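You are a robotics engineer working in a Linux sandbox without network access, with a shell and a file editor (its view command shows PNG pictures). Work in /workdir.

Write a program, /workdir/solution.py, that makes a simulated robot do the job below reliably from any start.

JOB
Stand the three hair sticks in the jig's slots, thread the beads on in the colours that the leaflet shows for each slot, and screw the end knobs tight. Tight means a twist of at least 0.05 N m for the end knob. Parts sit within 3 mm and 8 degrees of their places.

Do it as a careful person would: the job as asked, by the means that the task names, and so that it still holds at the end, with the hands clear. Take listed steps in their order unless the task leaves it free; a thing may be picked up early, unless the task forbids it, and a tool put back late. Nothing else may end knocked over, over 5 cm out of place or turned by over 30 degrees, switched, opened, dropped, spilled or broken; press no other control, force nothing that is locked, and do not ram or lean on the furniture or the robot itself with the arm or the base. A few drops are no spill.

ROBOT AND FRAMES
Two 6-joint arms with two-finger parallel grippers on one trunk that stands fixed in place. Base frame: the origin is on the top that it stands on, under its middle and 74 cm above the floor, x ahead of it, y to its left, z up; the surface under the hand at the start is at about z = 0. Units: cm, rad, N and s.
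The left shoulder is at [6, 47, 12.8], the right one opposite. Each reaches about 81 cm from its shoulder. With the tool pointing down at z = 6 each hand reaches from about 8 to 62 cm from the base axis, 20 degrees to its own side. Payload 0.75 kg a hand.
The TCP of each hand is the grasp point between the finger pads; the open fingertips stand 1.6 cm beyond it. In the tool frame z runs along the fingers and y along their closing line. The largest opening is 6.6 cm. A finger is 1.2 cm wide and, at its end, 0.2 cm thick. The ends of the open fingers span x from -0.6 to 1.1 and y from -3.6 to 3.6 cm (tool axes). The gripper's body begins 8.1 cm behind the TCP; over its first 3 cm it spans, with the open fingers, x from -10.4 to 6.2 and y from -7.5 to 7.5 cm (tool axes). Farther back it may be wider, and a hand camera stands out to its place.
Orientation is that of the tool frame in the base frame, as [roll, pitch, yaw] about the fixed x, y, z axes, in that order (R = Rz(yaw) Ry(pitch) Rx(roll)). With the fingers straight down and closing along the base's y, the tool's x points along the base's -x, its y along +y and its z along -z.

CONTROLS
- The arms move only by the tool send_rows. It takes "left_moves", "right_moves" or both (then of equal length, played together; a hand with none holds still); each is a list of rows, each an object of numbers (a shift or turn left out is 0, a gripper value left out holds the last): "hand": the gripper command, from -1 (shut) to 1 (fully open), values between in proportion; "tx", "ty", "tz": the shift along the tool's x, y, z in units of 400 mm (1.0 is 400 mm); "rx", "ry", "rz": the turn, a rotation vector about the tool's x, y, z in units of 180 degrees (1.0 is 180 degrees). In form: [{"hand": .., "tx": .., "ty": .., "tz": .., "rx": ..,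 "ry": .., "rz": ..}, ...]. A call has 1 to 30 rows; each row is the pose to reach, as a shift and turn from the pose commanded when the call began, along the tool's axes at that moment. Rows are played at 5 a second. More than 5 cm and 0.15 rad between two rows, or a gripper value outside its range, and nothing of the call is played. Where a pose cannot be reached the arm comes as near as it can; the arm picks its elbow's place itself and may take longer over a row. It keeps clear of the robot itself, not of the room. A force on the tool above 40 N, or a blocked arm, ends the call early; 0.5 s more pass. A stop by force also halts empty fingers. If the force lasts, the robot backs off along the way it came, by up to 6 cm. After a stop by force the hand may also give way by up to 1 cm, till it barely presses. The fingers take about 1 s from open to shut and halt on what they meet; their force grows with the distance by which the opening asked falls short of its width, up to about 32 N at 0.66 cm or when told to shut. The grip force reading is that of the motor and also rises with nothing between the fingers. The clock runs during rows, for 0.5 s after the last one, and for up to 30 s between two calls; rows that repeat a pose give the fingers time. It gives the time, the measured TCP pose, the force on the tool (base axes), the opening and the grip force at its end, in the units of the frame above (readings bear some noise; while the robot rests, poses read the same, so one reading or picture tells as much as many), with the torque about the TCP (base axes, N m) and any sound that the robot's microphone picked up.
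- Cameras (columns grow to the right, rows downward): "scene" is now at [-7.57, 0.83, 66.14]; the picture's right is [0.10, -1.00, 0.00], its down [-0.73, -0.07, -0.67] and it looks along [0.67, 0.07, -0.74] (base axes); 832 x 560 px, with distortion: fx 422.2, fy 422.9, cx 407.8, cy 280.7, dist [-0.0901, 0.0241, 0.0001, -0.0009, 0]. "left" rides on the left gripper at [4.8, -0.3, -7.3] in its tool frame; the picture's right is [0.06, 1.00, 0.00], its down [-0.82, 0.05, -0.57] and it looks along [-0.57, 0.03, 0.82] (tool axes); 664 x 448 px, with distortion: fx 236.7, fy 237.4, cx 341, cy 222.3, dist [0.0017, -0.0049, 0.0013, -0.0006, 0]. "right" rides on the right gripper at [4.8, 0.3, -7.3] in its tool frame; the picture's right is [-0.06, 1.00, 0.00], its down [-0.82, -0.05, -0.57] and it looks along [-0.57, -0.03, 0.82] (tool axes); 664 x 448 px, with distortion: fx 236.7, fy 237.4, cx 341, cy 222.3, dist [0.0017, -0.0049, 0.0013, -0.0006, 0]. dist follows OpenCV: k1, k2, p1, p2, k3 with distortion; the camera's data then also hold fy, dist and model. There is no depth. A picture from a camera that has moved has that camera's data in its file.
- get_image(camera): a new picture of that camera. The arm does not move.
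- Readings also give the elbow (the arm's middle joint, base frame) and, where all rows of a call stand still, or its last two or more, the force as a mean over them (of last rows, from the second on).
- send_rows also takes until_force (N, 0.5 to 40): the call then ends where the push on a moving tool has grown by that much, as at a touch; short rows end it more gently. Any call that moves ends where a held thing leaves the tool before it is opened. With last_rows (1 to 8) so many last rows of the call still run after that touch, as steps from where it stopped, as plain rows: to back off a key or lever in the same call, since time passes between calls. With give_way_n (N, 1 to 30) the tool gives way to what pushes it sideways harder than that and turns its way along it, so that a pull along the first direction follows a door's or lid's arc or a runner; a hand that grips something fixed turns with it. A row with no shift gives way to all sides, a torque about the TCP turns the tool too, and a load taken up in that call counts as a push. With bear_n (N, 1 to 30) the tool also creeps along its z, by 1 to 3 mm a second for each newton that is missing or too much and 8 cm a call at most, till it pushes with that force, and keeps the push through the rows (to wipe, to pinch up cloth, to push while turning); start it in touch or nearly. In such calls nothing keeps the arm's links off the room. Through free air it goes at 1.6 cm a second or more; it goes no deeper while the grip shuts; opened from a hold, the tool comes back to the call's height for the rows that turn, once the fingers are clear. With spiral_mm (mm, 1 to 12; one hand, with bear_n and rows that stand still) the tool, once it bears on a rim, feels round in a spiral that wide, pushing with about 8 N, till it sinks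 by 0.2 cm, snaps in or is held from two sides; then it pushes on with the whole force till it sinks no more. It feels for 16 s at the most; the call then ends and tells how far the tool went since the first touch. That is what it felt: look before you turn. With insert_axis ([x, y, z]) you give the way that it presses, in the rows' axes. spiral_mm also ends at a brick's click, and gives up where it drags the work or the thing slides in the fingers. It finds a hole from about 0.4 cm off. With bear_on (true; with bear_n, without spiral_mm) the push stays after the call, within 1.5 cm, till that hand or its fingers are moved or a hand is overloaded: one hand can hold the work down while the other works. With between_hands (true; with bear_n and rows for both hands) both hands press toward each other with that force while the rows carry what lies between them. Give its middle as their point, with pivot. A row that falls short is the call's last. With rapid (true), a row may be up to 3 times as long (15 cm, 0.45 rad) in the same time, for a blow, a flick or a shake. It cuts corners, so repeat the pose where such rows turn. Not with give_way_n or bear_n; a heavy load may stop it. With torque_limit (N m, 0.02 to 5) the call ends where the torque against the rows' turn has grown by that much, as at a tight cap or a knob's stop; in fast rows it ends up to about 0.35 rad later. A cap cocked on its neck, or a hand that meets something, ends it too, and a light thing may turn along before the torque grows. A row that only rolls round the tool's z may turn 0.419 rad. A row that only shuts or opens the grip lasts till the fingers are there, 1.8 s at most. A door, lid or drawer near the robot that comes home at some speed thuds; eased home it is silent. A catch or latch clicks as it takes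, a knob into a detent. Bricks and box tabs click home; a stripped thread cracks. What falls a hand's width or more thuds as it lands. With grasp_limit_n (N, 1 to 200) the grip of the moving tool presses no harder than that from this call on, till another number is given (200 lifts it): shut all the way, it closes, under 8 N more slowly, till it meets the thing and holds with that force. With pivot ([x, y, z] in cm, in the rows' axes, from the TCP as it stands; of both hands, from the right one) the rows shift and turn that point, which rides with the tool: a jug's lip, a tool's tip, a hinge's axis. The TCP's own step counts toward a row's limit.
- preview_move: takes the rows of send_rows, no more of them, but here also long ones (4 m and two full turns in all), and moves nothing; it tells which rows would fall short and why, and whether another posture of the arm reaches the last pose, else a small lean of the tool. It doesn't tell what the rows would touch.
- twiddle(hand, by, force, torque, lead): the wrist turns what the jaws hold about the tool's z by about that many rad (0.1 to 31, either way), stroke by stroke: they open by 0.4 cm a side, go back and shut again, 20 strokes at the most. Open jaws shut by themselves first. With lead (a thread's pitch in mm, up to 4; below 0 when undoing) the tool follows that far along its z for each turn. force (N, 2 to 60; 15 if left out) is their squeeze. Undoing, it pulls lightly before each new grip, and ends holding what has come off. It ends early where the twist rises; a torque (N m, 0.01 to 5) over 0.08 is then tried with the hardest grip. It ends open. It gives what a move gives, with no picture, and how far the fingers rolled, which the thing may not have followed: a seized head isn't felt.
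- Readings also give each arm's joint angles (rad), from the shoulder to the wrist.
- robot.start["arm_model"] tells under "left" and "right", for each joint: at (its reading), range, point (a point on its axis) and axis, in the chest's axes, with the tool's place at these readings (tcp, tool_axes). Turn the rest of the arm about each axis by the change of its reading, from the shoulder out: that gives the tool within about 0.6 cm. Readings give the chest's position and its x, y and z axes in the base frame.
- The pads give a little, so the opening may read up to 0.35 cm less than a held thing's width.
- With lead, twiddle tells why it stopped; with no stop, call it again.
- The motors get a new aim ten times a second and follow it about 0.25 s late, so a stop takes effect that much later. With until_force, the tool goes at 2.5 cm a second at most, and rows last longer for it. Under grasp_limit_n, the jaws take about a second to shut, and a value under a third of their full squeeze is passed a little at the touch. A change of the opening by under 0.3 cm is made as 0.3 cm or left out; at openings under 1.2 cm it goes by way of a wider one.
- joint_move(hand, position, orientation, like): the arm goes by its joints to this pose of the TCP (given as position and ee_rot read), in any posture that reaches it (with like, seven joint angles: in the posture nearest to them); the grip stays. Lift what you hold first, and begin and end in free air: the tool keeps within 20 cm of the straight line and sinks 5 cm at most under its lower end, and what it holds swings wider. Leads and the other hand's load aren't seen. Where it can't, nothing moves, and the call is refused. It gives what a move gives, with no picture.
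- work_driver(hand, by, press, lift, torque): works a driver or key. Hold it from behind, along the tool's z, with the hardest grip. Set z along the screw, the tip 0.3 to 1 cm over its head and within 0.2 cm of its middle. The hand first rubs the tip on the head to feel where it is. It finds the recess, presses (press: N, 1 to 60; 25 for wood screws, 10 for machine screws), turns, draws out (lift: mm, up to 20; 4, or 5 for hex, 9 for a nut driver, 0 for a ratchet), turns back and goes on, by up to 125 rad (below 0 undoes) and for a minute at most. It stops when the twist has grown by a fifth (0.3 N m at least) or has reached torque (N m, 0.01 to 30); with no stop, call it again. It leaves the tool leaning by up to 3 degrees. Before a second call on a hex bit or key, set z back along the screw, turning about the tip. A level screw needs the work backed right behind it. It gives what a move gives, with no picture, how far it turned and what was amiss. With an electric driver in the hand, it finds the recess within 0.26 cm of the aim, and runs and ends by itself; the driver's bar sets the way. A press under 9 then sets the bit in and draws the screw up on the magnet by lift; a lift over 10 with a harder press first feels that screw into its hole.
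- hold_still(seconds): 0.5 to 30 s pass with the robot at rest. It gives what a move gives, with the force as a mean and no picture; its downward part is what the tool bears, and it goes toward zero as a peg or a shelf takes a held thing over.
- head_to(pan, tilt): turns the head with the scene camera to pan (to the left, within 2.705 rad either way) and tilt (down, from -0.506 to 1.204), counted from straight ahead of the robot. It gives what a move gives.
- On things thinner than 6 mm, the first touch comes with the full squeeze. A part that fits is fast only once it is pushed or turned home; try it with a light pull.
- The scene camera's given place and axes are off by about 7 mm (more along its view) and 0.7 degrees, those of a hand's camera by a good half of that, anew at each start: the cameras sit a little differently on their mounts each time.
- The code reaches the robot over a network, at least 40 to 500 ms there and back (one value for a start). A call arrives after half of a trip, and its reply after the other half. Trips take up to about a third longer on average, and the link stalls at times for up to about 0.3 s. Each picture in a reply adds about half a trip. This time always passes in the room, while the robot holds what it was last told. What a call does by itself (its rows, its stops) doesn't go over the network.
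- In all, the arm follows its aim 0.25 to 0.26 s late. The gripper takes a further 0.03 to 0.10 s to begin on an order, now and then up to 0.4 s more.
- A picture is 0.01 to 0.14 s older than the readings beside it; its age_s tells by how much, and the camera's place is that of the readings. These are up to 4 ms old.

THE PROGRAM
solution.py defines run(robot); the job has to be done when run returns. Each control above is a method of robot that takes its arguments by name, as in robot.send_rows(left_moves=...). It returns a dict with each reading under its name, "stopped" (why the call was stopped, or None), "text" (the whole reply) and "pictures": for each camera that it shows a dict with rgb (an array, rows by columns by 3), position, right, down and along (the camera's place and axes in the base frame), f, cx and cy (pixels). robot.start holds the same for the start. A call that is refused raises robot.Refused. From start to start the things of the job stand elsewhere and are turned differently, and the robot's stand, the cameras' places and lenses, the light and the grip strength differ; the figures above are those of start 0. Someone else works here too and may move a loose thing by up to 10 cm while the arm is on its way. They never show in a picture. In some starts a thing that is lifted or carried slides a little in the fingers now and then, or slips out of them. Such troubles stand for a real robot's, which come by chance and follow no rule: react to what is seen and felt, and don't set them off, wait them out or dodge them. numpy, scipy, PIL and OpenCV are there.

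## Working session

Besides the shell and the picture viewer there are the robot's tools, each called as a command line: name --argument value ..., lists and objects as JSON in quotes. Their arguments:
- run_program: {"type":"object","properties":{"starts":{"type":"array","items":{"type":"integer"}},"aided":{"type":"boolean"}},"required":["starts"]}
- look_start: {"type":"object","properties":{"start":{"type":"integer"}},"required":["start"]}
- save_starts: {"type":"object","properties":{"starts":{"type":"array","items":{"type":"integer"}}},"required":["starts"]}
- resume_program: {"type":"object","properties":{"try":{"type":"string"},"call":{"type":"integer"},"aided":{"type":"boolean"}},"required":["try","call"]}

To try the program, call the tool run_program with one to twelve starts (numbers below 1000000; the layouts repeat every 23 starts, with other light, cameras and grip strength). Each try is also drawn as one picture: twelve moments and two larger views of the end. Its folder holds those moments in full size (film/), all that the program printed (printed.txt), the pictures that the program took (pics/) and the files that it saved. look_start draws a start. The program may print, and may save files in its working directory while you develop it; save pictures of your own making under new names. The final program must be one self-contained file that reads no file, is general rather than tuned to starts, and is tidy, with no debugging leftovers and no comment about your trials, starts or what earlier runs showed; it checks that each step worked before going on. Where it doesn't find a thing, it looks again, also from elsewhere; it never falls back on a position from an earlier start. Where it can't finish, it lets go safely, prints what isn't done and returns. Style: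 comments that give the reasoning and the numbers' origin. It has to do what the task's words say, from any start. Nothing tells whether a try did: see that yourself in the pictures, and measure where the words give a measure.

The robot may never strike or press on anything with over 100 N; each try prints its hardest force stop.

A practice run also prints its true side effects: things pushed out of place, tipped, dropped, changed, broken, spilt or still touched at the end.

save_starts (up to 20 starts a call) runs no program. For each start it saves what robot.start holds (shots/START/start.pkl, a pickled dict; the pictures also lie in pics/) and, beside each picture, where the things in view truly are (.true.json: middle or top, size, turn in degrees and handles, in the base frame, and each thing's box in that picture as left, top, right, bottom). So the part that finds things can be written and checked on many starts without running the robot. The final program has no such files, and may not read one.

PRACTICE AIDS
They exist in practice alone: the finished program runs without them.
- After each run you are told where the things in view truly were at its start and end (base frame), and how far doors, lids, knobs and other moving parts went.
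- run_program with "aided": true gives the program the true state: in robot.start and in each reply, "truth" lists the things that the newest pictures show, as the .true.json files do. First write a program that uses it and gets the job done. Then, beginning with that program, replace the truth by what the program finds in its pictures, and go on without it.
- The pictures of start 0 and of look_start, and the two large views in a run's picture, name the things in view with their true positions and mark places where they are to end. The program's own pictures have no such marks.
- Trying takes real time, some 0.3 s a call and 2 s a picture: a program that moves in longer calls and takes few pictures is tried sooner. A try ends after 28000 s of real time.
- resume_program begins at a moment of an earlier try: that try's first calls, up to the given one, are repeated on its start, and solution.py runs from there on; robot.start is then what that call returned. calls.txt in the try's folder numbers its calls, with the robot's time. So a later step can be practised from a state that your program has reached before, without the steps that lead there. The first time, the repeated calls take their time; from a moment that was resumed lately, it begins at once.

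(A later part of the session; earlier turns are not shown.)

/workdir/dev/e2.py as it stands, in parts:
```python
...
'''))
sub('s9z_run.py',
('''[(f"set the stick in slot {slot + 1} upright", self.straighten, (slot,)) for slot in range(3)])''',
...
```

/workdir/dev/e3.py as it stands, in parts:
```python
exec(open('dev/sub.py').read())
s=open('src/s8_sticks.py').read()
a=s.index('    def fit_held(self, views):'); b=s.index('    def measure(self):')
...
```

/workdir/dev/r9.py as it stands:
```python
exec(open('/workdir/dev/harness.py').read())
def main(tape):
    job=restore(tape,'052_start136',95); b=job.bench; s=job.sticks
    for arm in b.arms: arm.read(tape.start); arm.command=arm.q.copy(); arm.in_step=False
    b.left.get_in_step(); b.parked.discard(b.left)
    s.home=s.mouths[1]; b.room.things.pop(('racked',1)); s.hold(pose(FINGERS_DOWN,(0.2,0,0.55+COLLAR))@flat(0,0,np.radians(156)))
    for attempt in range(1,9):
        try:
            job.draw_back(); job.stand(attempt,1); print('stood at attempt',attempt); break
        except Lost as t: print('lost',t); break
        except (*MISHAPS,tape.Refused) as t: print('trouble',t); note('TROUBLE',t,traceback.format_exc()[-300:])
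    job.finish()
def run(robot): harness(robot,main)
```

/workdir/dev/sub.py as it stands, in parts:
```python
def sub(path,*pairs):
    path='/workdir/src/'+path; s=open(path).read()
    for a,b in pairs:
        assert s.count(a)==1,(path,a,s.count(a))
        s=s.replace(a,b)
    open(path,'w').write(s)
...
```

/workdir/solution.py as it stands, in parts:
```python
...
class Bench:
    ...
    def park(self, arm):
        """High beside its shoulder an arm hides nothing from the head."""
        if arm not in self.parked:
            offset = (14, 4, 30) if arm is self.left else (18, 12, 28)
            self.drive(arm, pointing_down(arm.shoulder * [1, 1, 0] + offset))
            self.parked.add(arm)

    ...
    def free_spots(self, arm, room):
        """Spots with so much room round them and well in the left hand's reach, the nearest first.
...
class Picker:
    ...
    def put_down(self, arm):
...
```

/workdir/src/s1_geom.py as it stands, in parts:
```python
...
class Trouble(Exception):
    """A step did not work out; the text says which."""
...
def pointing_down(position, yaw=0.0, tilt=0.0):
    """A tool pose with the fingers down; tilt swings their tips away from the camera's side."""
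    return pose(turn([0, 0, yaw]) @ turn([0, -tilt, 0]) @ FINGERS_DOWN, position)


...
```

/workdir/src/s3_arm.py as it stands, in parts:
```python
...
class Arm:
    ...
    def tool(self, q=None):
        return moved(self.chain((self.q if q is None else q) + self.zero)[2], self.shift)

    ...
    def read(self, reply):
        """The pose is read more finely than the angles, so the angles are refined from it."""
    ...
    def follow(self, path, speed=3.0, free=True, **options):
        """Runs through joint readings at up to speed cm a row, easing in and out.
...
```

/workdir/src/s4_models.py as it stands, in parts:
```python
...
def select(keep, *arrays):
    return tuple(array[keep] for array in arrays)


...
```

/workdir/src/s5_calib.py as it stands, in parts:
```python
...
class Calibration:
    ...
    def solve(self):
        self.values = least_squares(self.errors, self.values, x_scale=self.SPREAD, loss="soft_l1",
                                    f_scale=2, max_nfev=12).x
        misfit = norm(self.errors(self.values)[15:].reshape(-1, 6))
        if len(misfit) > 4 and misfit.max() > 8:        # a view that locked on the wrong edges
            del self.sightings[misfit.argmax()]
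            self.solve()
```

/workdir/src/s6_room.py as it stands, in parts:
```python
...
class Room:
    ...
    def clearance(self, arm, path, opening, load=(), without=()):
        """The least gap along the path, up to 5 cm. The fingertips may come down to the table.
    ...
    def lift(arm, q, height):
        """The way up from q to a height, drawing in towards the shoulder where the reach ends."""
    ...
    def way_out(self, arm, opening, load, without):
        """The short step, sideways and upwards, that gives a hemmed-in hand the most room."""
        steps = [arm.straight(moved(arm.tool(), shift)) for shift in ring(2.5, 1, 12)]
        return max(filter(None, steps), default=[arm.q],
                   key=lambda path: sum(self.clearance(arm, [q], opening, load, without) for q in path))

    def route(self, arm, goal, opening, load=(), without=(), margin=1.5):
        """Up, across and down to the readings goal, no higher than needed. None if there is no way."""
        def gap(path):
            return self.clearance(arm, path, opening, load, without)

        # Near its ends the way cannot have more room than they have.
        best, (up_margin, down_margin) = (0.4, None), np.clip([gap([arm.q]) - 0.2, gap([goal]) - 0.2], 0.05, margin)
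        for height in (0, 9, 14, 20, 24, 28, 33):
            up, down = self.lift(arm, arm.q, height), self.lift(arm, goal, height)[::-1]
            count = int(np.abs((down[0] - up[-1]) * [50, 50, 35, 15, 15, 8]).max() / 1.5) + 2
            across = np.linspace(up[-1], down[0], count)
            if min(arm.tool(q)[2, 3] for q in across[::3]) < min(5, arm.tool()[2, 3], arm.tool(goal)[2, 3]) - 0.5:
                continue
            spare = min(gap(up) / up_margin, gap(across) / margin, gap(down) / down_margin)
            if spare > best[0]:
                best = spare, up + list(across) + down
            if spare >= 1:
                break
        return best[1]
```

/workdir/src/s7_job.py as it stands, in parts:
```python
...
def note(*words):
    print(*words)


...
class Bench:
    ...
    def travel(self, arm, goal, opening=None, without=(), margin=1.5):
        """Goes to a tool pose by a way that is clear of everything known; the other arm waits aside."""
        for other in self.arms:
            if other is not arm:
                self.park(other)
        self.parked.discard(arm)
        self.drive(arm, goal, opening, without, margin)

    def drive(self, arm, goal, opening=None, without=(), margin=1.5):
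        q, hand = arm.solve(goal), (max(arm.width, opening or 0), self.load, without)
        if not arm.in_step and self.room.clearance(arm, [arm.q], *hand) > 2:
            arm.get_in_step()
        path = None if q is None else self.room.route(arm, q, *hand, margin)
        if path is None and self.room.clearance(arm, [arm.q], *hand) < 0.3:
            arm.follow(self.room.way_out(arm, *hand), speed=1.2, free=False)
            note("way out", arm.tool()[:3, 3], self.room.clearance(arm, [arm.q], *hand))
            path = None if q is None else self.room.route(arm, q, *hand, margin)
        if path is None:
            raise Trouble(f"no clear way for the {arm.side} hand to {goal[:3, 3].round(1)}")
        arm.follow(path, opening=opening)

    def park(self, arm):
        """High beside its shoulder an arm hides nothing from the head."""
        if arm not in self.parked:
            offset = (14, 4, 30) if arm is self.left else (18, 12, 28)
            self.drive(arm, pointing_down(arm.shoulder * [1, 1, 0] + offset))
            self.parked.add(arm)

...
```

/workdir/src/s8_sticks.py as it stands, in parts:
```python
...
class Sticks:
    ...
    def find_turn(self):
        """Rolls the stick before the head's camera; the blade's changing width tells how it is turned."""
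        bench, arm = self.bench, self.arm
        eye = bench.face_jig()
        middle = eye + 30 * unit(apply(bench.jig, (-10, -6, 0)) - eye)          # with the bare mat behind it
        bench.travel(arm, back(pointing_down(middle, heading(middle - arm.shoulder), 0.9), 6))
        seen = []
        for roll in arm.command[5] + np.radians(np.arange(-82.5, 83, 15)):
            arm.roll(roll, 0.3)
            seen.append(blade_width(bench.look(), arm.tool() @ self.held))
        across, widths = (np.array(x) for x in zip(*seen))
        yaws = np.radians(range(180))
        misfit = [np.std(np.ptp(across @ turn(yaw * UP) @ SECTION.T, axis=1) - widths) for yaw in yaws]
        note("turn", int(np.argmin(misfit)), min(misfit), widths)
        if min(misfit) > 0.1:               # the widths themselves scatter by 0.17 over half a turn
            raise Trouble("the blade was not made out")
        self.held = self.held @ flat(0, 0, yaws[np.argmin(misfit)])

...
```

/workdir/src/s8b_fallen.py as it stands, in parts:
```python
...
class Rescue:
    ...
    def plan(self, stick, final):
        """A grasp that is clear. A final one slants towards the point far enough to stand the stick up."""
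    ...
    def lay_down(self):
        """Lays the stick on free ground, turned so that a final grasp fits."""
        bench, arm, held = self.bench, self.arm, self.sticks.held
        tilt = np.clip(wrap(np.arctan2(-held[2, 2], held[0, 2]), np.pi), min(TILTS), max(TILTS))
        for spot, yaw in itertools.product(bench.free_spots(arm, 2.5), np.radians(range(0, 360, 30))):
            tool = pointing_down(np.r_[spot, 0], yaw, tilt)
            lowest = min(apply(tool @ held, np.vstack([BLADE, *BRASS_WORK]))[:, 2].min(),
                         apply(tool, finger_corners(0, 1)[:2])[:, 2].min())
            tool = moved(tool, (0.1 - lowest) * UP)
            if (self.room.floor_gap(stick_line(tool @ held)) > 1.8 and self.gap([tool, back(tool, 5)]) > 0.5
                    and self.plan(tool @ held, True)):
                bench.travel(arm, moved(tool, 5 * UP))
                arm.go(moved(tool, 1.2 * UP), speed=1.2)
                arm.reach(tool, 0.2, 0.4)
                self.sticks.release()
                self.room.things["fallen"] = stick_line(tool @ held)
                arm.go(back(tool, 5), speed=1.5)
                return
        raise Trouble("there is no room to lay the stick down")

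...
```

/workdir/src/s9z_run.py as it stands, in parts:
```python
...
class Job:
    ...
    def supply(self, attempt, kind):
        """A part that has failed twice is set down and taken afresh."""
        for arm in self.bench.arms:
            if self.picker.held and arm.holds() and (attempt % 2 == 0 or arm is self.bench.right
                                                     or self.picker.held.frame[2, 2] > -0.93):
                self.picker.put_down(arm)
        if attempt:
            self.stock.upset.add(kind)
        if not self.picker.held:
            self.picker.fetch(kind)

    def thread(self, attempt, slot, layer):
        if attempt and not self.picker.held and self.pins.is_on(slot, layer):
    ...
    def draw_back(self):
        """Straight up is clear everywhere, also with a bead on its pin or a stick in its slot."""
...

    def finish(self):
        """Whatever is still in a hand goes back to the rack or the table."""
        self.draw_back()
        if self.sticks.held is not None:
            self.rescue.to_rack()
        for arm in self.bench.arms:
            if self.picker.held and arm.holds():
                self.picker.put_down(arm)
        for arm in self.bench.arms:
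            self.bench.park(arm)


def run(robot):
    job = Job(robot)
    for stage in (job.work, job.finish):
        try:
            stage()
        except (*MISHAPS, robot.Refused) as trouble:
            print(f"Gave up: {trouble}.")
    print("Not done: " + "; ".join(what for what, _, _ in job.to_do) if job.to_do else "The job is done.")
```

View /workdir/v/a.png

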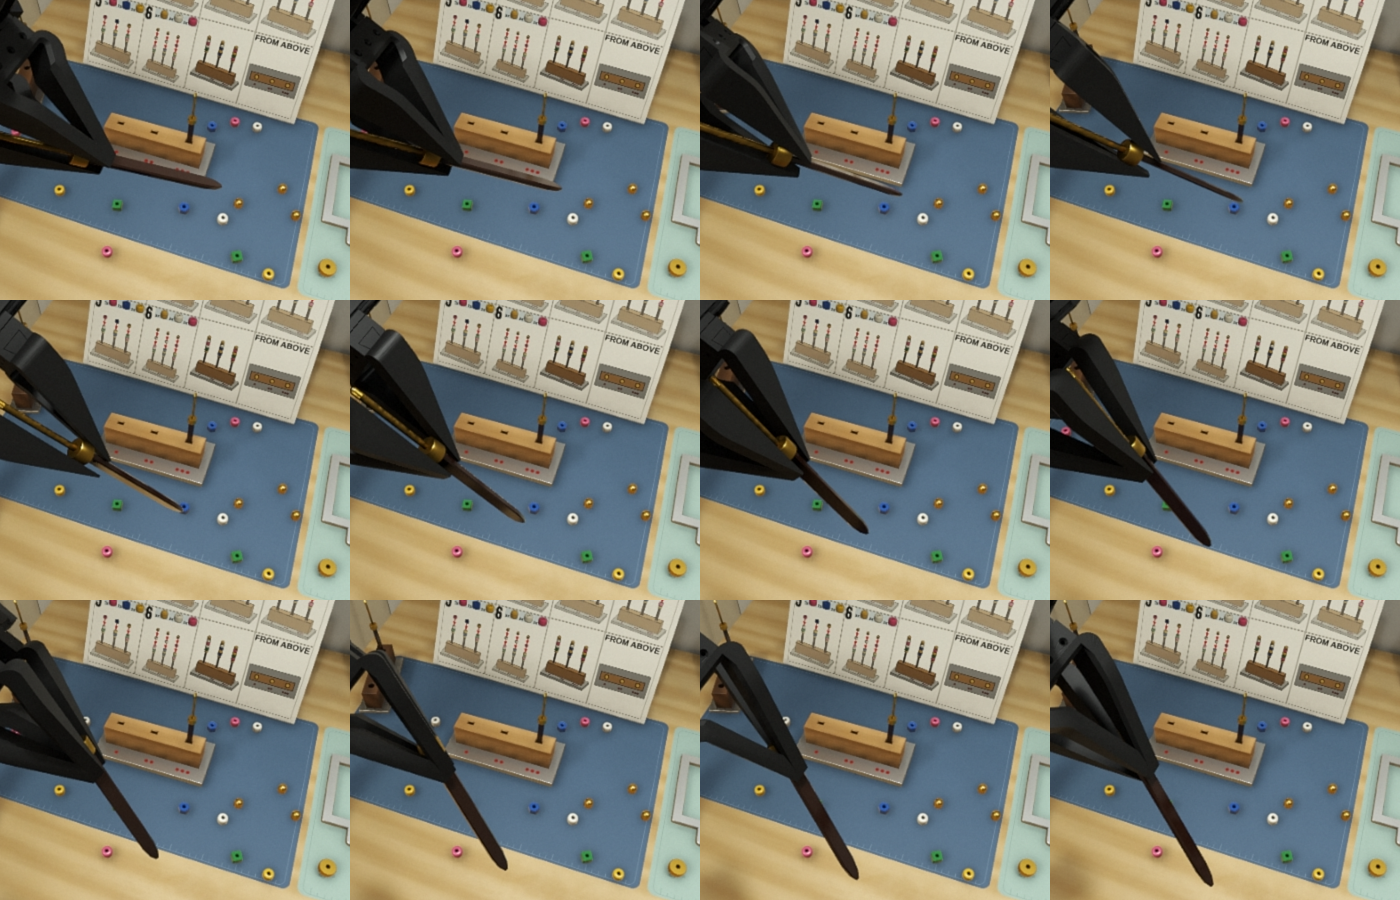

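```bash
cd /workdir && cat dev/sub.py && python - <<'EOF'
exec(open('dev/sub.py').read())
sub('s8_sticks.py',
("""        across, widths = (np.array(x) for x in zip(*seen))
        yaws = np.radians(range(180))
""","""        across, widths = (np.array(x) for x in zip(*seen))
        across, widths = select(widths > 0.2, across, widths)       # it is 0.3 thick; less means it was off the mat
        if len(widths) < 8:
            raise Trouble("the blade was not seen before the mat")
        yaws = np.radians(range(180))
"""))
sub('s7_job.py',
("""        self.parked.discard(arm)
        self.drive(arm, goal, opening, without, margin)

    def drive(self, arm, goal, opening=None, without=(), margin=1.5):
        q, hand""","""        self.parked.discard(arm)
        self.drive(arm, goal, opening, without, margin)

    @staticmethod
    def parking_place(arm):
        \"\"\"High beside its shoulder an arm hides nothing from the head.\"\"\"
        return pointing_down(arm.shoulder * [1, 1, 0] + ((14, 4, 30) if arm.side == "left" else (18, 12, 28)))

    def drive(self, arm, goal, opening=None, without=(), margin=1.5):
        \"\"\"Where there is no way, a hemmed-in hand first steps out; else it goes round by its parking place.\"\"\"
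        q, hand"""),
("""        path = None if q is None else self.room.route(arm, q, *hand, margin)
        if path is None and self.room.clearance(arm, [arm.q], *hand) < 0.3:
            arm.follow(self.room.way_out(arm, *hand), speed=1.2, free=False)
            note("way out", arm.tool()[:3, 3], self.room.clearance(arm, [arm.q], *hand))
            path = None if q is None else self.room.route(arm, q, *hand, margin)
        if path is None:
""","""        path = self.room.route(arm, arm.q, q, *hand, margin)
        if path is None and self.room.clearance(arm, [arm.q], *hand) < 0.3:
            arm.follow(self.room.way_out(arm, *hand), speed=1.2, free=False)
            note("way out", arm.tool()[:3, 3], self.room.clearance(arm, [arm.q], *hand))
            path = self.room.route(arm, arm.q, q, *hand, margin)
        if path is None:
            via = arm.solve(self.parking_place(arm))
            there, onward = (self.room.route(arm, *ends, *hand, margin) for ends in ((arm.q, via), (via, q)))
            path = there and onward and there + onward
            note("round", bool(path))
        if path is None:
"""),
("""        \"\"\"High beside its shoulder an arm hides nothing from the head.\"\"\"
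        if arm not in self.parked:
            offset = (14, 4, 30) if arm is self.left else (18, 12, 28)
            self.drive(arm, pointing_down(arm.shoulder * [1, 1, 0] + offset))
""","""        if arm not in self.parked:
            self.drive(arm, self.parking_place(arm))
"""))
sub('s6_room.py',
("""    def route(self, arm, goal, opening, load=(), without=(), margin=1.5):
        \"\"\"Up, across and down to the readings goal, no higher than needed. None if there is no way.\"\"\"
        def gap(path):
            return self.clearance(arm, path, opening, load, without)

        # Near its ends the way cannot have more room than they have.
        best, (up_margin, down_margin) = (0.4, None), np.clip([gap([arm.q]) - 0.2, gap([goal]) - 0.2], 0.05, margin)
        for height in (0, 9, 14, 20, 24, 28, 33):
            up, down = self.lift(arm, arm.q, height), self.lift(arm, goal, height)[::-1]
""","""    def route(self, arm, start, goal, opening, load=(), without=(), margin=1.5):
        \"\"\"Up, across and down between two sets of readings, no higher than needed. None if there is no way.\"\"\"
        def gap(path):
            return self.clearance(arm, path, opening, load, without)

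        if start is None or goal is None:
            return None
        # Near its ends the way cannot have more room than they have.
        best, (up_margin, down_margin) = (0.4, None), np.clip([gap([start]) - 0.2, gap([goal]) - 0.2], 0.05, margin)
        for height in (0, 9, 14, 20, 24, 28, 33):
            up, down = self.lift(arm, start, height), self.lift(arm, goal, height)[::-1]
"""),
("< min(5, arm.tool()[2, 3], arm.tool(goal)[2, 3]) - 0.5:","< min(5, arm.tool(start)[2, 3], arm.tool(goal)[2, 3]) - 0.5:"))
EOF
grep -n "route(" src/*.py; grep -n "def select" -A4 src/s1_geom.py; grep -n "MISHAPS\|class Lost\|class Trouble" -A1 src/s1_geom.py
```

```text
def sub(path,*pairs):
    path='/workdir/src/'+path; s=open(path).read()
    for a,b in pairs:
        assert s.count(a)==1,(path,a,s.count(a))
        s=s.replace(a,b)
    open(path,'w').write(s)
def between(path,start,end,new):
    path='/workdir/src/'+path; s=open(path).read()
    assert s.count(start)==1,(start,s.count(start))
    i=s.index(start); j=s.index(end,i+len(start)) if end else len(s)
    open(path,'w').write(s[:i]+new+s[j:])
src/s6_room.py:117:    def route(self, arm, start, goal, opening, load=(), without=(), margin=1.5):
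src/s7_job.py:76:        path = self.room.route(arm, arm.q, q, *hand, margin)
src/s7_job.py:80:            path = self.room.route(arm, arm.q, q, *hand, margin)
src/s7_job.py:83:            there, onward = (self.room.route(arm, *ends, *hand, margin) for ends in ((arm.q, via), (via, q)))
22:class Trouble(Exception):
23-    """A step did not work out; the text says which."""
--
26:class Lost(Trouble):
27-    """A thing was not found by the widest search, so trying again is of no use."""
--
30:MISHAPS = (Trouble, ValueError, IndexError, cv2.error)      # a view that shows nothing can leave a fit without data
31-
```

```bash
cd /workdir && cat src/s9b_pins.py
```

```text
# ---------------------------------------------------------------- beads and knobs on the sticks

BEAD_FLOOR = 10.2       # along a stick, where the lowest bead rests on the collar
STROKE = 2.8            # the last joint turns by 3.05 either way; turning down tightens
KNOB_GRIP = SEAT + BEAD_FLOOR + LAYERS * BEAD + 0.42 + FINGERTIP       # the fingertips stay clear of the beads
PLAY = 0.8              # a pin's lean in its slot (0.4) and the arm's error together


def leant(stick, point):
    """The stick leant about its foot to pass through a point."""
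    return pose(swing(stick[:3, 2], point - stick[:3, 3]) @ stick[:3, :3], stick[:3, 3])


def find_topmost(view, part):
    """Shifts the topmost part on a pin on to its outline and its colour. None if it is not there."""
    shifts = level_shifts(PLAY, 0.03)
    moves = (view.project(part.place + shifts) - view.project(part.place))[:, None]
    # A bead's sides mirror the jig and the pin hides the far part of its top.
    facing = heading(inverse(part.frame) @ view.camera[:, 3])
    face = np.vstack([ring(0.52, 0.6, 12, facing)[np.arange(-4, 5)], ring(0.7, 0.4, 12, facing)[np.arange(-3, 4)]])
    colour = likeness(tones(sample(view.image, view.project(apply(part.frame, face)) + moves)), part.kind).mean(1)
    # Without its colour no outline scores above 0.3; the white plate and the brass pin lend theirs some.
    best, frame = 0.48 if part.kind in ("white", "knob") else 0.33, None
    edges = solid_edges([part.outline], spacing=1.5)
    for yaw in np.radians(range(0, 360 // (part.sides or 24), 15)):
        _, pixels, normals = edges(view, inverse(view.camera) @ part.frame @ flat(0, 0, yaw))
        score = contrast(view, pixels + moves, normals).mean(1) * (0.3 + colour) if len(pixels) > 12 else colour * 0
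        if score.max() > best:
            best, frame = score.max(), moved(part.frame, shifts[score.argmax()]) @ flat(0, 0, yaw)
    note("topmost", part.kind, best, None if frame is None else frame[:3, 3] - part.place)
    if frame is None:
        return None
    return Fit(edges, [(view, view.camera)], frame, [0.05, 0.05, 0.05, 0.02, 0.02, 0.1], (2, 1.5)).frame[:3, 3]


def find_tip(view, stick, reach):
    """Where a standing stick's pin ends, and a score to 0.6: its brass is yellower than what is round it."""
    frame, tip = inverse(view.camera) @ stick, apply(stick, (0, 0, STICK_LENGTH))
    _, pixels, normals = solid_edges([BRASS_WORK[0]], spacing=0.5, held=True)(view, frame)
    onward = normals @ unit(view.project(tip) - view.project(tip - UP))
    end, sides, shifts = onward > 0.5, np.abs(onward) < 0.3, level_shifts(reach, 0.02)
    trials = pixels + (view.project(tip + shifts) - view.project(tip))[:, None]
    yellow = np.float32(np.clip(view.image @ [0.5, 0.5, -1], -40, 80) / 120)
    score = (sample(yellow, trials - 1.3 * normals) - sample(yellow, trials + 1.3 * normals)) @ (
        end / end.sum() + sides / sides.sum()) / 2
    return tip + shifts[score.argmax()], score.max()


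class Pins:
    """Threads beads on the standing sticks and screws the knobs on, all with the left hand."""

    def __init__(self, bench, picker, pattern):
        self.bench, self.arm, self.picker = bench, bench.left, picker
        self.kinds = [beads + ["knob"] for beads in pattern]
        self.turned = [0.0, 0.0, 0.0]       # how far each knob was turned on its thread

    def seated(self, slot):
        return self.bench.jig @ flat(0, SLOTS[slot], 0, SEAT)

    def part_on(self, slot, layer):
        """A part in its place. A knob starts 0.4 above the beads and comes down on them in about 38 rad."""
        gap = 0.4 * max(0, 1 - self.turned[slot] / 38) if layer == LAYERS else 0
        return Part(self.kinds[slot][layer], moved(self.seated(slot), (BEAD_FLOOR + BEAD * (layer + 0.5) + gap) * UP))

    def look_down(self, slot, yaw=0.0):
        bench, arm, stick = self.bench, self.arm, self.seated(slot)
        bench.travel(arm, pointing_down(apply(stick, (0, 0, STICK_LENGTH + 4.5)), heading(stick[:, 0]) + yaw), 3.0)
        return bench.look(arm)

    def is_on(self, slot, layer):
        """Glare can hide a colour from one side, so a no takes two looks."""
        return any(find_topmost(self.look_down(slot, yaw), self.part_on(slot, layer)) is not None for yaw in (0, -0.8))

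    def over_pin(self, stick, height):
        """The tool pose that holds the part's foot on the pin's line, height above its tip."""
        part = self.picker.held
        level = pointing_down((0, 0, 0), heading(self.bench.jig[:, 0]))[:3, :3]
        rotation = swing(level @ part.frame[:3, 2], stick[:3, 2]) @ level
        return pose(rotation, apply(stick, (0, 0, STICK_LENGTH + height)) - rotation @ apply(part.frame, (0, 0, -0.6)))

    def aim(self, slot, layer):
        """Brings the part just over the pin, which leans a little in its slot. Returns the stick's pose.

        Part and pin are seen in one picture, so the camera's and the arm's errors mostly cancel.
        A blue bead fades into the mat, so the part is first seen against the jig."""
        bench, arm, stick = self.bench, self.arm, self.seated(slot)
        bench.travel(arm, moved(self.over_pin(stick, 4), bench.jig[:3, :3] @ (-8.5, np.copysign(2.9, -SLOTS[slot]), 0)))
        views = [bench.look(arm)]
        bench.travel(arm, self.over_pin(stick, 4.5))
        arm.reach(self.over_pin(stick, 4), 0.2)
        views.append(bench.look(arm))
        if not self.picker.sight_held(arm, views):
            raise Trouble("the part was not made out in the hand")
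        # From the third bead on the tip is seen against the bead below, and a yellow one hides it.
        # That bead sits within 0.15 of the pin's line, though.
        below = find_topmost(views[-1], self.part_on(slot, layer - 1)) if layer > 1 else None
        if below is None:
            tip, score = find_tip(views[-1], stick, PLAY)
            if score < 0.15 or layer > 2:
                raise Trouble(f"the pin in slot {slot + 1} was not made out")
        else:
            tip, score = find_tip(views[-1], leant(stick, below), 0.15)
            if score < 0.2:
                tip = apply(leant(stick, below), (0, 0, STICK_LENGTH))
        note("pin", score, apply(inverse(stick), tip))
        stick = leant(stick, tip)
        arm.go(self.over_pin(stick, 1.5), speed=0.6)
        arm.reach(self.over_pin(stick, 0.45), (0.06, 0.06, 0.2), 0.4)
        return stick

    def thread(self, slot, layer):
        """Slides the held bead down to just over its seat and lets go.

        If the bead is held up on the way, the soft arm lags its command."""
        bench, arm = self.bench, self.arm
        stick = self.aim(slot, layer)
        for height in [-0.55, -0.9] + [-1.4 - BEAD * k for k in range(LAYERS - layer)]:
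            arm.go(self.over_pin(stick, height), speed=0.4, free=False)
            note("  down", height, arm.miss(self.over_pin(stick, height)))
            if arm.miss(self.over_pin(stick, height))[2] < (-0.35 if height > -2 else -0.6):
                raise Trouble("the bead did not slide down the pin")
        clear = self.over_pin(stick, 2.9)
        self.picker.release(arm, 2.8)
        arm.go(clear, speed=1.5)
        bench.room.things["stood", slot] = stick_points(stick[:3, 3], 0.8, 16.7)

    def has_caught(self, slot):
        """Lifts the knob by a bead's height and back. If it is on the thread, the beads stay put in the picture.

        Only a clear no counts, for drawing away a knob that has caught would pull the stick out."""
        bench, arm = self.bench, self.arm
        before, rest = bench.look(arm), arm.tool()
        arm.go(moved(rest, BEAD * UP), speed=0.4, free=False)
        after = bench.look(arm)
        stick = leant(self.seated(slot), apply(rest, self.picker.held.place))
        facing = heading(inverse(stick) @ before.camera[:, 3])
        wall = apply(stick, np.vstack([ring(0.75, z, 16, facing)[[-1, 0, 1]] for z in np.arange(9.5, 14.6, 0.1)]))
        colours = sample(before.image, before.project(wall))
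        risen, stayed = (norm(sample(after.image, view.project(wall)) - colours).mean() for view in (before, after))
        note("follow", risen, stayed)
        if stayed < risen / 2:
            return False
        arm.go(rest, speed=0.4, free=False)
        return True

    def start_knob(self, slot):
        """Presses the knob on the thread and turns it for one stroke."""
        arm = self.arm
        stick = self.aim(slot, LAYERS)
        arm.grip(0, grasp_limit_n=200)
        arm.go(self.over_pin(stick, -0.45), speed=0.25, free=False)
        note("pressed", arm.miss(self.over_pin(stick, -0.45)), arm.reply["left_force"])
        start, caught = arm.q[5], True
        try:
            arm.roll(-STROKE, 0.25, torque_limit=0.05)
            self.turned[slot] = start - arm.q[5]
            arm.relax()
            caught = self.has_caught(slot)
        finally:
            if caught:
                self.picker.release(arm, 3.2)
        if not caught:
            raise Trouble("the knob did not catch the thread")

    def take_knob(self, slot, raised):
        """Shuts the fingers on a knob that is on its pin, with the wrist turned back for a stroke."""
        bench, arm, knob = self.bench, self.arm, self.part_on(slot, LAYERS)
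        level = KNOB_GRIP + raised
        if norm(arm.tool()[:3, 3] - knob.place) > 2:
            bench.travel(arm, pointing_down(knob.place + 4.5 * UP), 3.2)
            arm.go(pointing_down(np.r_[knob.place[:2], level]), speed=0.8)
        arm.grip(3.2)
        arm.roll(STROKE, 0.4)
        place = find_topmost(bench.look(arm), knob)
        if place is None:
            raise Trouble("the knob was not made out on its pin")
        tool = pointing_down(np.r_[place[:2], level], heading(arm.tool()[:, 1]) - np.pi / 2)
        arm.reach(tool @ pose(position=(-0.05, 0, 0)), (0.08, 0.15, 0.12), 0.3)
        arm.grip(0, grasp_limit_n=200)
        note("regrip", arm.miss(tool), arm.width, arm.squeeze)
        arm.relax()

    def tighten(self, slot):
        """Strokes till the twist rises, then slow turns well past the 0.05 N m asked.

        The fingers slip at about 0.13 N m, so they stop at 0.09."""
        arm, raised = self.arm, 0.0
        self.bench.room.things["stood", slot] = stick_points(self.seated(slot)[:3, 3], 0.8, 18.1)
        try:
            for _ in range(16):
                self.take_knob(slot, raised)
                if not arm.holds(1.27):     # wider than a squeezed knob: the fingers are on the top bead
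                    raised += 0.15 * (arm.width > 1)
                    continue
                start = arm.q[5]
                free = arm.roll(1 - STROKE, 0.22, torque_limit=0.04) and arm.roll(-STROKE, 0.1, torque_limit=0.04)
                self.turned[slot] += start - arm.q[5]
                note("stroke", free, self.turned[slot], arm.width, arm.reply["left_ft_torque"][2])
                if not free and arm.q[5] > 1 - STROKE and self.snug():
                    return
        finally:
            arm.grip(3.2)
        raise Trouble("the knob did not come tight")

    def snug(self):
        """Tight means that the twist twice ends a slow turn, and at the same angle."""
        arm, ends = self.arm, []
        for _ in range(2):
            arm.roll(min(arm.command[5] + 0.25, 2.95), 0.1)
            if arm.roll(max(arm.command[5] - 1.2, -2.95), 0.05, torque_limit=0.09):
                note("snug: no stop", arm.q[5], arm.reply["left_ft_torque"][2])
                return False
            ends.append(arm.q[5])
            note("snug", arm.q[5], arm.width, arm.reply["left_ft_torque"][2])
        arm.roll(min(arm.command[5] + 0.22, 2.95), 0.1)       # back to the middle of the blade's play in its slot
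        return abs(ends[0] - ends[1]) < 0.3 and arm.holds(1.27)

    def sight_knob(self, slot, yaw):
        """Where the arm sees a knob, and how far that is off its place over the slot."""
        knob, view = self.part_on(slot, LAYERS), self.look_down(slot, yaw)
        place = find_topmost(view, knob)
        if place is None:
            raise Trouble("the knob was not made out on its pin")
        return np.array([place, (apply(self.bench.drift(view), place) - knob.place) * [1, 1, 0]])

    def straighten(self, slot, yaw, allowed):
        """Pushes a knob that is farther off than allowed over its slot. Returns whether it had to.

        Seen at a slant a knob seems about 0.1 farther off than it is; views from opposite sides tell how much."""
        bench, arm, extra = self.bench, self.arm, np.zeros(3)
        behind, seen = (self.sight_knob(slot, side) for side in (yaw + np.pi, yaw))
        bias = (seen[1] - behind[1]) / 2
        for attempt in range(7):
            place, lean = (self.sight_knob(slot, yaw) if attempt else seen) - bias
            note("lean", slot, lean, bias)
            if norm(lean) < (0.13 + 0.02 * attempt if attempt else allowed):
                return attempt > 0
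            if attempt:                     # what is left after a push is the hand's own error
                extra = np.clip(extra + 0.7 * lean, -0.25, 0.25)
            tool = pointing_down(np.r_[place[:2], KNOB_GRIP], heading(bench.jig[:, 0]))
            arm.go(back(tool, 1), speed=1)
            arm.reach(tool, 0.1, 0.4)
            arm.grip(0, grasp_limit_n=8)
            # The fingers centre the knob between them, but along their faces it stays as it was taken.
            upright = moved(tool, -lean - extra) @ pose(position=(arm.miss(tool)[0], 0, 0))
            arm.reach(upright, (0.04, 0.04, 0.2), 0.3)
            note("upright", arm.miss(upright), arm.width)
            arm.grip(3.0)
        return True
```

```bash
cd /workdir && python - <<'EOF'
exec(open('dev/sub.py').read())
sub('s8b_fallen.py',
("""        \"\"\"Lays the stick on free ground, turned so that a final grasp fits.\"\"\"
""","""        \"\"\"Lays the stick on free ground, if possible turned so that a final grasp fits.\"\"\"
"""),
("""        for spot, yaw in itertools.product(bench.free_spots(arm, 2.5), np.radians(range(0, 360, 30))):
            tool = pointing_down(np.r_[spot, 0], yaw, tilt)""",
"""        for final, spot, yaw in itertools.product((True, False), bench.free_spots(arm, 2.5), range(0, 360, 30)):
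            tool = pointing_down(np.r_[spot, 0], np.radians(yaw), tilt)"""),
("                    and self.plan(tool @ held, True)):","                    and self.plan(tool @ held, final)):"))
sub('s9z_run.py',
("""    def finish(self):
        \"\"\"Whatever""","""    def let_go(self):
        \"\"\"Whatever"""),
("""                self.picker.put_down(arm)
        for arm in self.bench.arms:
            self.bench.park(arm)
""","""                self.picker.put_down(arm)

    def clear_hands(self):
        self.draw_back()
        for arm in self.bench.arms:
            self.bench.park(arm)
"""),
("for stage in (job.work, job.finish):","for stage in (job.work, job.let_go, job.clear_hands):"))
EOF
grep -n "finish" dev/y1.py dev/r9.py; sed -i 's/job.finish()/job.let_go(); job.clear_hands()/' dev/r9.py; cat dev/y1.py; cp dev/r9.py solution.py
```

```text
dev/r9.py:12:    job.finish()
exec(open('/workdir/dev/harness.py').read())
_run=run
def run(robot):
    open('code.py','w').write(''.join(open(f).read() for f in sorted(glob.glob('/workdir/src/s*.py'))))
    harness(robot,_run)
```

resume_program --try "runs/050_start136" --call 175

```text
start 136: the program ran to its end; ended at 318 s after 73 calls; force stops 0; side effects: none; picture: runs/054_start136/film.png
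truly, at the start (base frame, cm): hair stick middle [35.4, 42.8, 8.6], turned -49.0 degrees; green bead middle [18.8, -0.7, 0.6], turned -62.0 degrees; white bead middle [34.8, 30.6, 0.6], turned -21.0 degrees; pink bead middle [43.3, 5.5, 0.6], turned -3.0 degrees; white bead middle [24.1, 2.8, 0.6], turned -178.0 degrees; hair stick middle [39.7, 44.4, 8.6], turned -114.0 degrees; blue bead middle [24.0, 9.0, 0.6], turned -148.0 degrees; yellow bead middle [17.7, -5.7, 0.6], turned -11.0 degrees; blue bead middle [40.9, 9.1, 0.6], turned -63.0 degrees; white bead middle [43.5, 1.6, 0.6], turned -176.0 degrees; hair stick middle [44.4, 45.9, 8.6], turned -4.0 degrees; pink bead middle [28.7, 41.3, 0.6], turned 55.0 degrees; green bead middle [21.1, 19.0, 0.6], turned -78.0 degrees; yellow bead middle [20.5, 28.7, 0.6], turned 173.0 degrees; pink bead middle [13.4, 17.5, 0.6], turned -100.0 degrees; end knob middle [27.6, 1.1, 0.7], turned -76.0 degrees
truly, at the end (base frame, cm): hair stick middle [33.1, 11.1, 9.0], turned -89.0 degrees; green bead middle [18.8, -0.7, 0.6], turned -62.0 degrees; white bead middle [34.8, 30.6, 0.6], turned -21.0 degrees; pink bead middle [43.3, 5.5, 0.6], turned -3.0 degrees; white bead middle [24.1, 2.8, 0.6], turned -178.0 degrees; hair stick middle [32.9, 17.1, 9.0], turned -91.0 degrees; blue bead middle [24.0, 9.0, 0.6], turned -148.0 degrees; yellow bead middle [17.7, -5.7, 0.6], turned -11.0 degrees; blue bead middle [40.9, 9.1, 0.6], turned -63.0 degrees; white bead middle [43.5, 1.6, 0.6], turned -176.0 degrees; hair stick middle [44.4, 45.9, 8.6], turned -4.0 degrees; pink bead middle [28.7, 41.3, 0.6], turned 55.0 degrees; green bead middle [21.1, 19.0, 0.6], turned -78.0 degrees; yellow bead middle [20.5, 28.7, 0.6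], turned 173.0 degrees; pink bead middle [13.4, 17.5, 0.6], turned -100.0 degrees; end knob middle [27.6, 1.1, 0.7], turned -76.0 degrees
stood at attempt 1
calls 73 cpu 6
```

```bash
cd /workdir && sed 's/range(1,9)/range(2,9)/' dev/r9.py > dev/r10.py && cp dev/r10.py solution.py && cat runs/054_start136/notes.txt
```

```text
14| held 9 0.87 [-0.18 -0.03 -0.11] [3.31 1.18 8.86]
14| point [0.22 0.08] 0.66
41| turn 131 0.04 [0.42 0.77 0.84 0.96 0.95 0.96 0.99 0.96 0.88]
53| held 1 0.85 [-0.15 -0.02 -0.12] [3.54 1.12 8.77]
53| point [0.12 0.04] 0.87
56| drift 0.89 214 [ 0.3   0.36 -1.16  0.08  0.07  0.01]
61|   peck 0 [-0.02  0.06  0.02]
67| held 1 0.79 [-0.12 -0.02 -0.14] [3.74 1.13 8.68]
67|   depth [ 0.03 -0.01 -0.03] [-0.04 -0.12 -4.23]
71| standing 0.56 0.46
```

resume_program --try "runs/050_start136" --call 175

```text
start 136: the program ran to its end; ended at 393 s after 114 calls; force stops 0; side effects: none; picture: runs/055_start136/film.png
truly, at the start (base frame, cm): hair stick middle [35.4, 42.8, 8.6], turned -49.0 degrees; green bead middle [18.8, -0.7, 0.6], turned -62.0 degrees; white bead middle [34.8, 30.6, 0.6], turned -21.0 degrees; pink bead middle [43.3, 5.5, 0.6], turned -3.0 degrees; white bead middle [24.1, 2.8, 0.6], turned -178.0 degrees; hair stick middle [39.7, 44.4, 8.6], turned -114.0 degrees; blue bead middle [24.0, 9.0, 0.6], turned -148.0 degrees; yellow bead middle [17.7, -5.7, 0.6], turned -11.0 degrees; blue bead middle [40.9, 9.1, 0.6], turned -63.0 degrees; white bead middle [43.5, 1.6, 0.6], turned -176.0 degrees; hair stick middle [44.4, 45.9, 8.6], turned -4.0 degrees; pink bead middle [28.7, 41.3, 0.6], turned 55.0 degrees; green bead middle [21.1, 19.0, 0.6], turned -78.0 degrees; yellow bead middle [20.5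, 28.7, 0.6], turned 173.0 degrees; pink bead middle [13.4, 17.5, 0.6], turned -100.0 degrees; end knob middle [27.6, 1.1, 0.7], turned -76.0 degrees
truly, at the end (base frame, cm): hair stick middle [33.1, 11.1, 9.0], turned -89.0 degrees; green bead middle [18.8, -0.7, 0.6], turned -62.0 degrees; white bead middle [34.8, 30.6, 0.6], turned -21.0 degrees; pink bead middle [43.3, 5.5, 0.6], turned -3.0 degrees; white bead middle [24.1, 2.8, 0.6], turned -178.0 degrees; hair stick middle [33.0, 16.9, 9.0], turned 88.0 degrees; blue bead middle [24.0, 9.0, 0.6], turned -148.0 degrees; yellow bead middle [17.7, -5.7, 0.6], turned -11.0 degrees; blue bead middle [40.9, 9.1, 0.6], turned -63.0 degrees; white bead middle [43.5, 1.6, 0.6], turned -176.0 degrees; hair stick middle [44.4, 45.9, 8.6], turned -4.0 degrees; pink bead middle [28.7, 41.3, 0.6], turned 55.0 degrees; green bead middle [21.1, 19.0, 0.6], turned -78.0 degrees; yellow bead middle [20.5, 28.7, 0.6], turned 173.0 degrees; pink bead middle [13.4, 17.5, 0.6], turned -100.0 degrees; end knob middle [27.6, 1.1, 0.7], turned -76.0 degrees
stood at attempt 2
calls 114 cpu 5
```

```bash
cd /workdir && cat runs/055_start136/notes.txt; cp hist/built_c.py solution.py
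```

```text
5| held 9 0.79 [-0.29 -0.03  0.03] [2.84 1.13 9.14]
5| hole 0.35 [-0.28 -1.    0.  ]
8|   hole [0. 0.] -0.50 [ 0.08 -0.06  0.43]
11| held 1 0.79 [-0.3  -0.03  0.05] [2.84 1.12 9.16]
11| hole 0.76 [-0.28 -1.    0.  ]
15|   hole [0.4 0. ] -0.50 [ 0.02 -0.07  0.42]
18| held 1 0.84 [-0.3  -0.03  0.05] [2.8  1.09 9.18]
18| hole 0.73 [-0.16 -1.    0.  ]
21|   hole [0.2  0.35] -0.50 [-0.   -0.01  0.38]
24| held 1 0.82 [-0.3  -0.03  0.05] [2.77 1.07 9.19]
24| hole 0.77 [-0.16 -1.    0.  ]
27|   hole [-0.2   0.35] -0.50 [-0.01 -0.02  0.41]
30| held 1 0.83 [-0.3  -0.03  0.05] [2.79 1.07 9.18]
30| hole 0.75 [-0.12 -1.    0.  ]
33|   hole [-0.4  0. ] -0.50 [ 0.08 -0.04  0.38]
36| held 1 0.81 [-0.3  -0.02  0.05] [2.83 1.06 9.17]
36| hole 0.71 [-0.16 -1.    0.  ]
39|   hole [-0.2  -0.35] -0.50 [-0.01 -0.06  0.18]
40|   hole [-0.2  -0.35] -1 [-0.   -0.03 -0.11]
41|   hole [-0.2  -0.35] -1.60 [-0.02 -0.04  0.07]
42|   hole [-0.2  -0.35] -2.30 [ 0.06 -0.02  0.1 ]
43|   hole [-0.2  -0.35] -3 [ 0.01 -0.02  0.13]
44| held 1 0.80 [-0.27 -0.03  0.04] [2.64 1.03 9.24]
44|   point [-0.19 -0.04 -2.86]
47| way out [44.87 43.9  17.35] 1.70
49| stick 0.58 52 0.50 [41.54 46.36 10.5 ] [0.   0.06 1.  ]
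52| stick 0.65 103 0.51 [41.59 46.34 10.54] [-0.    0.07  1.  ]
55| grip 1.18 32.90
83| turn 134 0.03 [0.47 0.58 0.74 0.81 0.89 1.   0.96 0.96 1.01 0.94 0.83 0.76]
95| held 1 0.80 [0.15 0.   0.68] [-0.04  0.03 10.38]
95| point [0.06 0.02] 0.93
98| drift 0.92 262 [-0.26 -0.12 -0.05 -0.03 -0.07 -0.02]
102|   peck 0 [ 0.06 -0.05 -0.12]
108| held 1 0.77 [0.15 0.01 0.69] [ 0.17  0.13 10.39]
108|   depth [ 0.02 -0.03 -0.05] [-0.14 -0.09 -4.27]
112| standing 0.58 0.48
```

View /workdir/runs/055_start136/film.png

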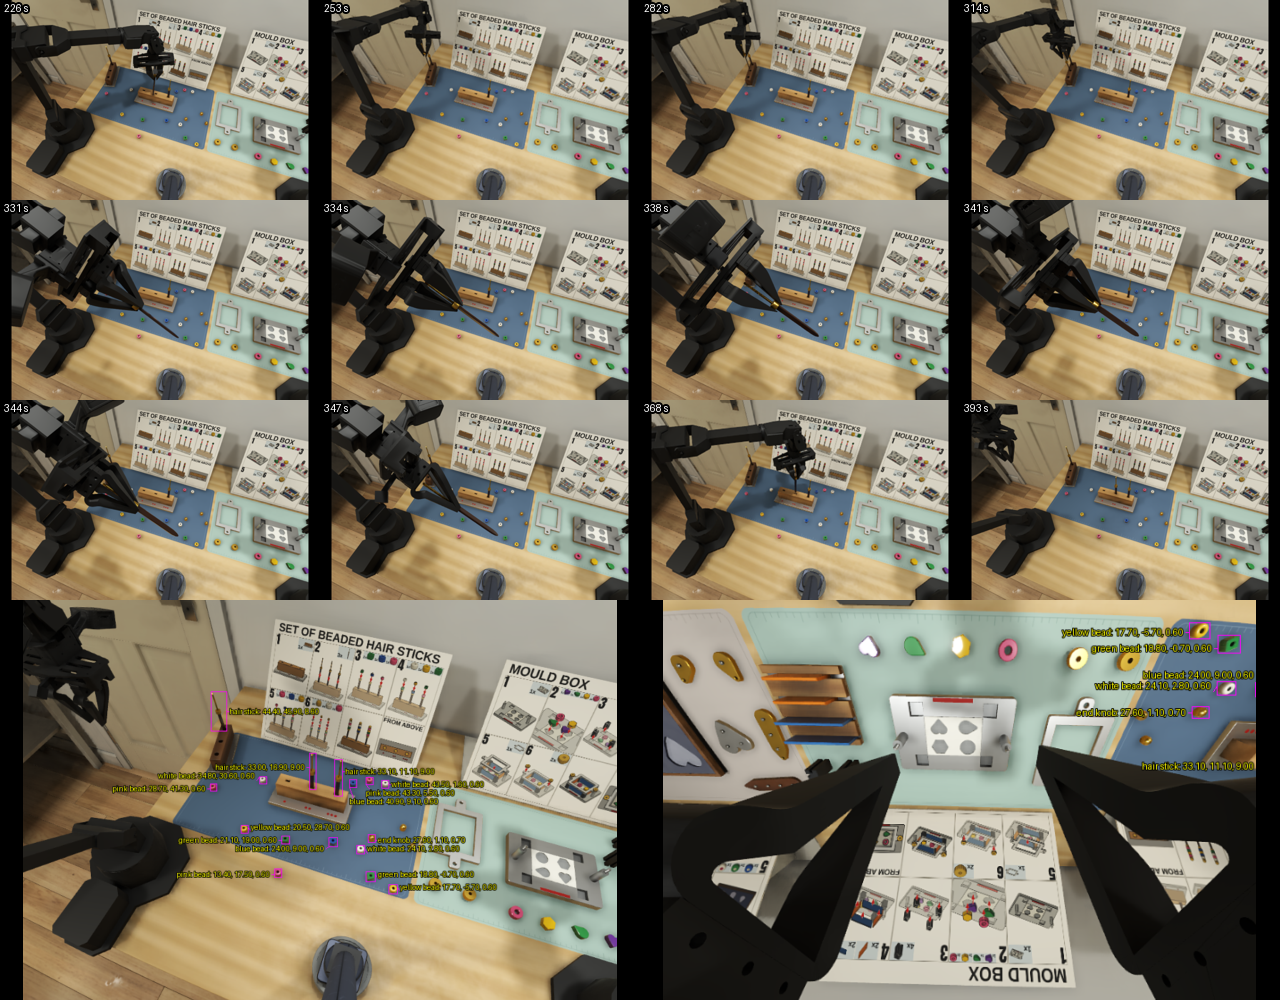

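```bash
cd /workdir && sed 's/    for attempt in range(2,9):/    s.home[:2]+=(-0.3,-1.3); job.draw_back(); s.measure()\n    for attempt in range(2,9):/' dev/r10.py > dev/r11.py && cp dev/r11.py solution.py && cat solution.py
```

```text
exec(open('/workdir/dev/harness.py').read())
def main(tape):
    job=restore(tape,'052_start136',95); b=job.bench; s=job.sticks
    for arm in b.arms: arm.read(tape.start); arm.command=arm.q.copy(); arm.in_step=False
    b.left.get_in_step(); b.parked.discard(b.left)
    s.home=s.mouths[1]; b.room.things.pop(('racked',1)); s.hold(pose(FINGERS_DOWN,(0.2,0,0.55+COLLAR))@flat(0,0,np.radians(156)))
    s.home[:2]+=(-0.3,-1.3); job.draw_back(); s.measure()
    for attempt in range(2,9):
        try:
            job.draw_back(); job.stand(attempt,1); print('stood at attempt',attempt); break
        except Lost as t: print('lost',t); break
        except (*MISHAPS,tape.Refused) as t: print('trouble',t); note('TROUBLE',t,traceback.format_exc()[-300:])
    job.let_go(); job.clear_hands()
def run(robot): harness(robot,main)
```

resume_program --try "runs/050_start136" --call 175

```text
start 136: the program ran to its end; ended at 400 s after 115 calls; force stops 0; side effects: none; picture: runs/056_start136/film.png
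truly, at the start (base frame, cm): hair stick middle [35.4, 42.8, 8.6], turned -49.0 degrees; green bead middle [18.8, -0.7, 0.6], turned -62.0 degrees; white bead middle [34.8, 30.6, 0.6], turned -21.0 degrees; pink bead middle [43.3, 5.5, 0.6], turned -3.0 degrees; white bead middle [24.1, 2.8, 0.6], turned -178.0 degrees; hair stick middle [39.7, 44.4, 8.6], turned -114.0 degrees; blue bead middle [24.0, 9.0, 0.6], turned -148.0 degrees; yellow bead middle [17.7, -5.7, 0.6], turned -11.0 degrees; blue bead middle [40.9, 9.1, 0.6], turned -63.0 degrees; white bead middle [43.5, 1.6, 0.6], turned -176.0 degrees; hair stick middle [44.4, 45.9, 8.6], turned -4.0 degrees; pink bead middle [28.7, 41.3, 0.6], turned 55.0 degrees; green bead middle [21.1, 19.0, 0.6], turned -78.0 degrees; yellow bead middle [20.5, 28.7, 0.6], turned 173.0 degrees; pink bead middle [13.4, 17.5, 0.6], turned -100.0 degrees; end knob middle [27.6, 1.1, 0.7], turned -76.0 degrees
truly, at the end (base frame, cm): hair stick middle [33.1, 11.1, 9.0], turned -89.0 degrees; green bead middle [18.8, -0.7, 0.6], turned -62.0 degrees; white bead middle [34.8, 30.6, 0.6], turned -21.0 degrees; pink bead middle [43.3, 5.5, 0.6], turned -3.0 degrees; white bead middle [24.1, 2.8, 0.6], turned -178.0 degrees; hair stick middle [33.0, 16.9, 9.0], turned -89.0 degrees; blue bead middle [24.0, 9.0, 0.6], turned -148.0 degrees; yellow bead middle [17.7, -5.7, 0.6], turned -11.0 degrees; blue bead middle [40.9, 9.1, 0.6], turned -63.0 degrees; white bead middle [43.5, 1.6, 0.6], turned -176.0 degrees; hair stick middle [44.4, 45.9, 8.6], turned -4.0 degrees; pink bead middle [28.7, 41.3, 0.6], turned 55.0 degrees; green bead middle [21.1, 19.0, 0.6], turned -78.0 degrees; yellow bead middle [20.5, 28.7, 0.6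], turned 173.0 degrees; pink bead middle [13.4, 17.5, 0.6], turned -100.0 degrees; end knob middle [27.6, 1.1, 0.7], turned -76.0 degrees
stood at attempt 2
calls 115 cpu 10
```

```bash
cd /workdir && cat runs/056_start136/notes.txt; cp hist/built_c.py solution.py
```

```text
14| held 4 0.83 [-0.33 -0.03  0.1 ] [3.01 1.17 9.12]
14| point [0.54 0.12] 0.67
23| lying 0.62 [44.2 26.2  0.5] [-0.24 -0.97 -0.  ]
25|   near 0.63 [43.8 25.4  0.5] [-0.21 -0.98 -0.  ]
27|   near 0.60 [43.6 25.4  0.5] [-0.21 -0.98 -0.  ]
30| stick 0.83 160 0.53 [43.66 25.27  0.76] [0.21 0.98 0.03]
33| fallen grip [9.70 3.14 0.58] 1.15 32.90
36| held 1 0.80 [0.55 0.01 1.  ] [-7.24 -0.08  6.78]
36| hole 0.86 [0.12 0.08 0.  ]
39|   hole [0. 0.] -0.50 [ 0.02 -0.04  0.09]
40|   hole [0. 0.] -1 [ 0.04 -0.02  0.11]
41|   hole [0. 0.] -1.60 [ 0.08 -0.07  0.08]
42|   hole [0. 0.] -2.30 [-0.06  0.01  0.1 ]
43|   hole [0. 0.] -3 [0.02 0.   0.  ]
44| held 1 0.76 [0.57 0.01 0.96] [-7.17 -0.07  6.8 ]
44|   point [ 0.08  0.08 -2.95]
48| stick 0.66 63 0.51 [41.81 45.72 10.5 ] [ 0.02 -0.03  1.  ]
51| stick 0.66 104 0.51 [41.81 45.69 10.51] [ 0.03 -0.02  1.  ]
54| grip 1.15 33.30
82| turn 36 0.03 [0.99 0.96 1.01 0.97 0.87 0.82 0.66 0.43 0.68 0.76 0.85 1.  ]
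94| held 1 0.80 [0.32 0.   0.58] [ 0.34  0.01 10.28]
94| point [ 0.   -0.08] 0.87
97| drift 0.94 323 [-0.19 -0.02 -0.46 -0.05  0.06  0.02]
103|   peck 0 [ 0.1  -0.04 -0.17]
109| held 1 0.76 [0.33 0.01 0.57] [ 0.43 -0.01 10.27]
109|   depth [-0.04 -0.05  0.  ] [ 0.    0.   -4.29]
113| standing 0.54 0.48
```

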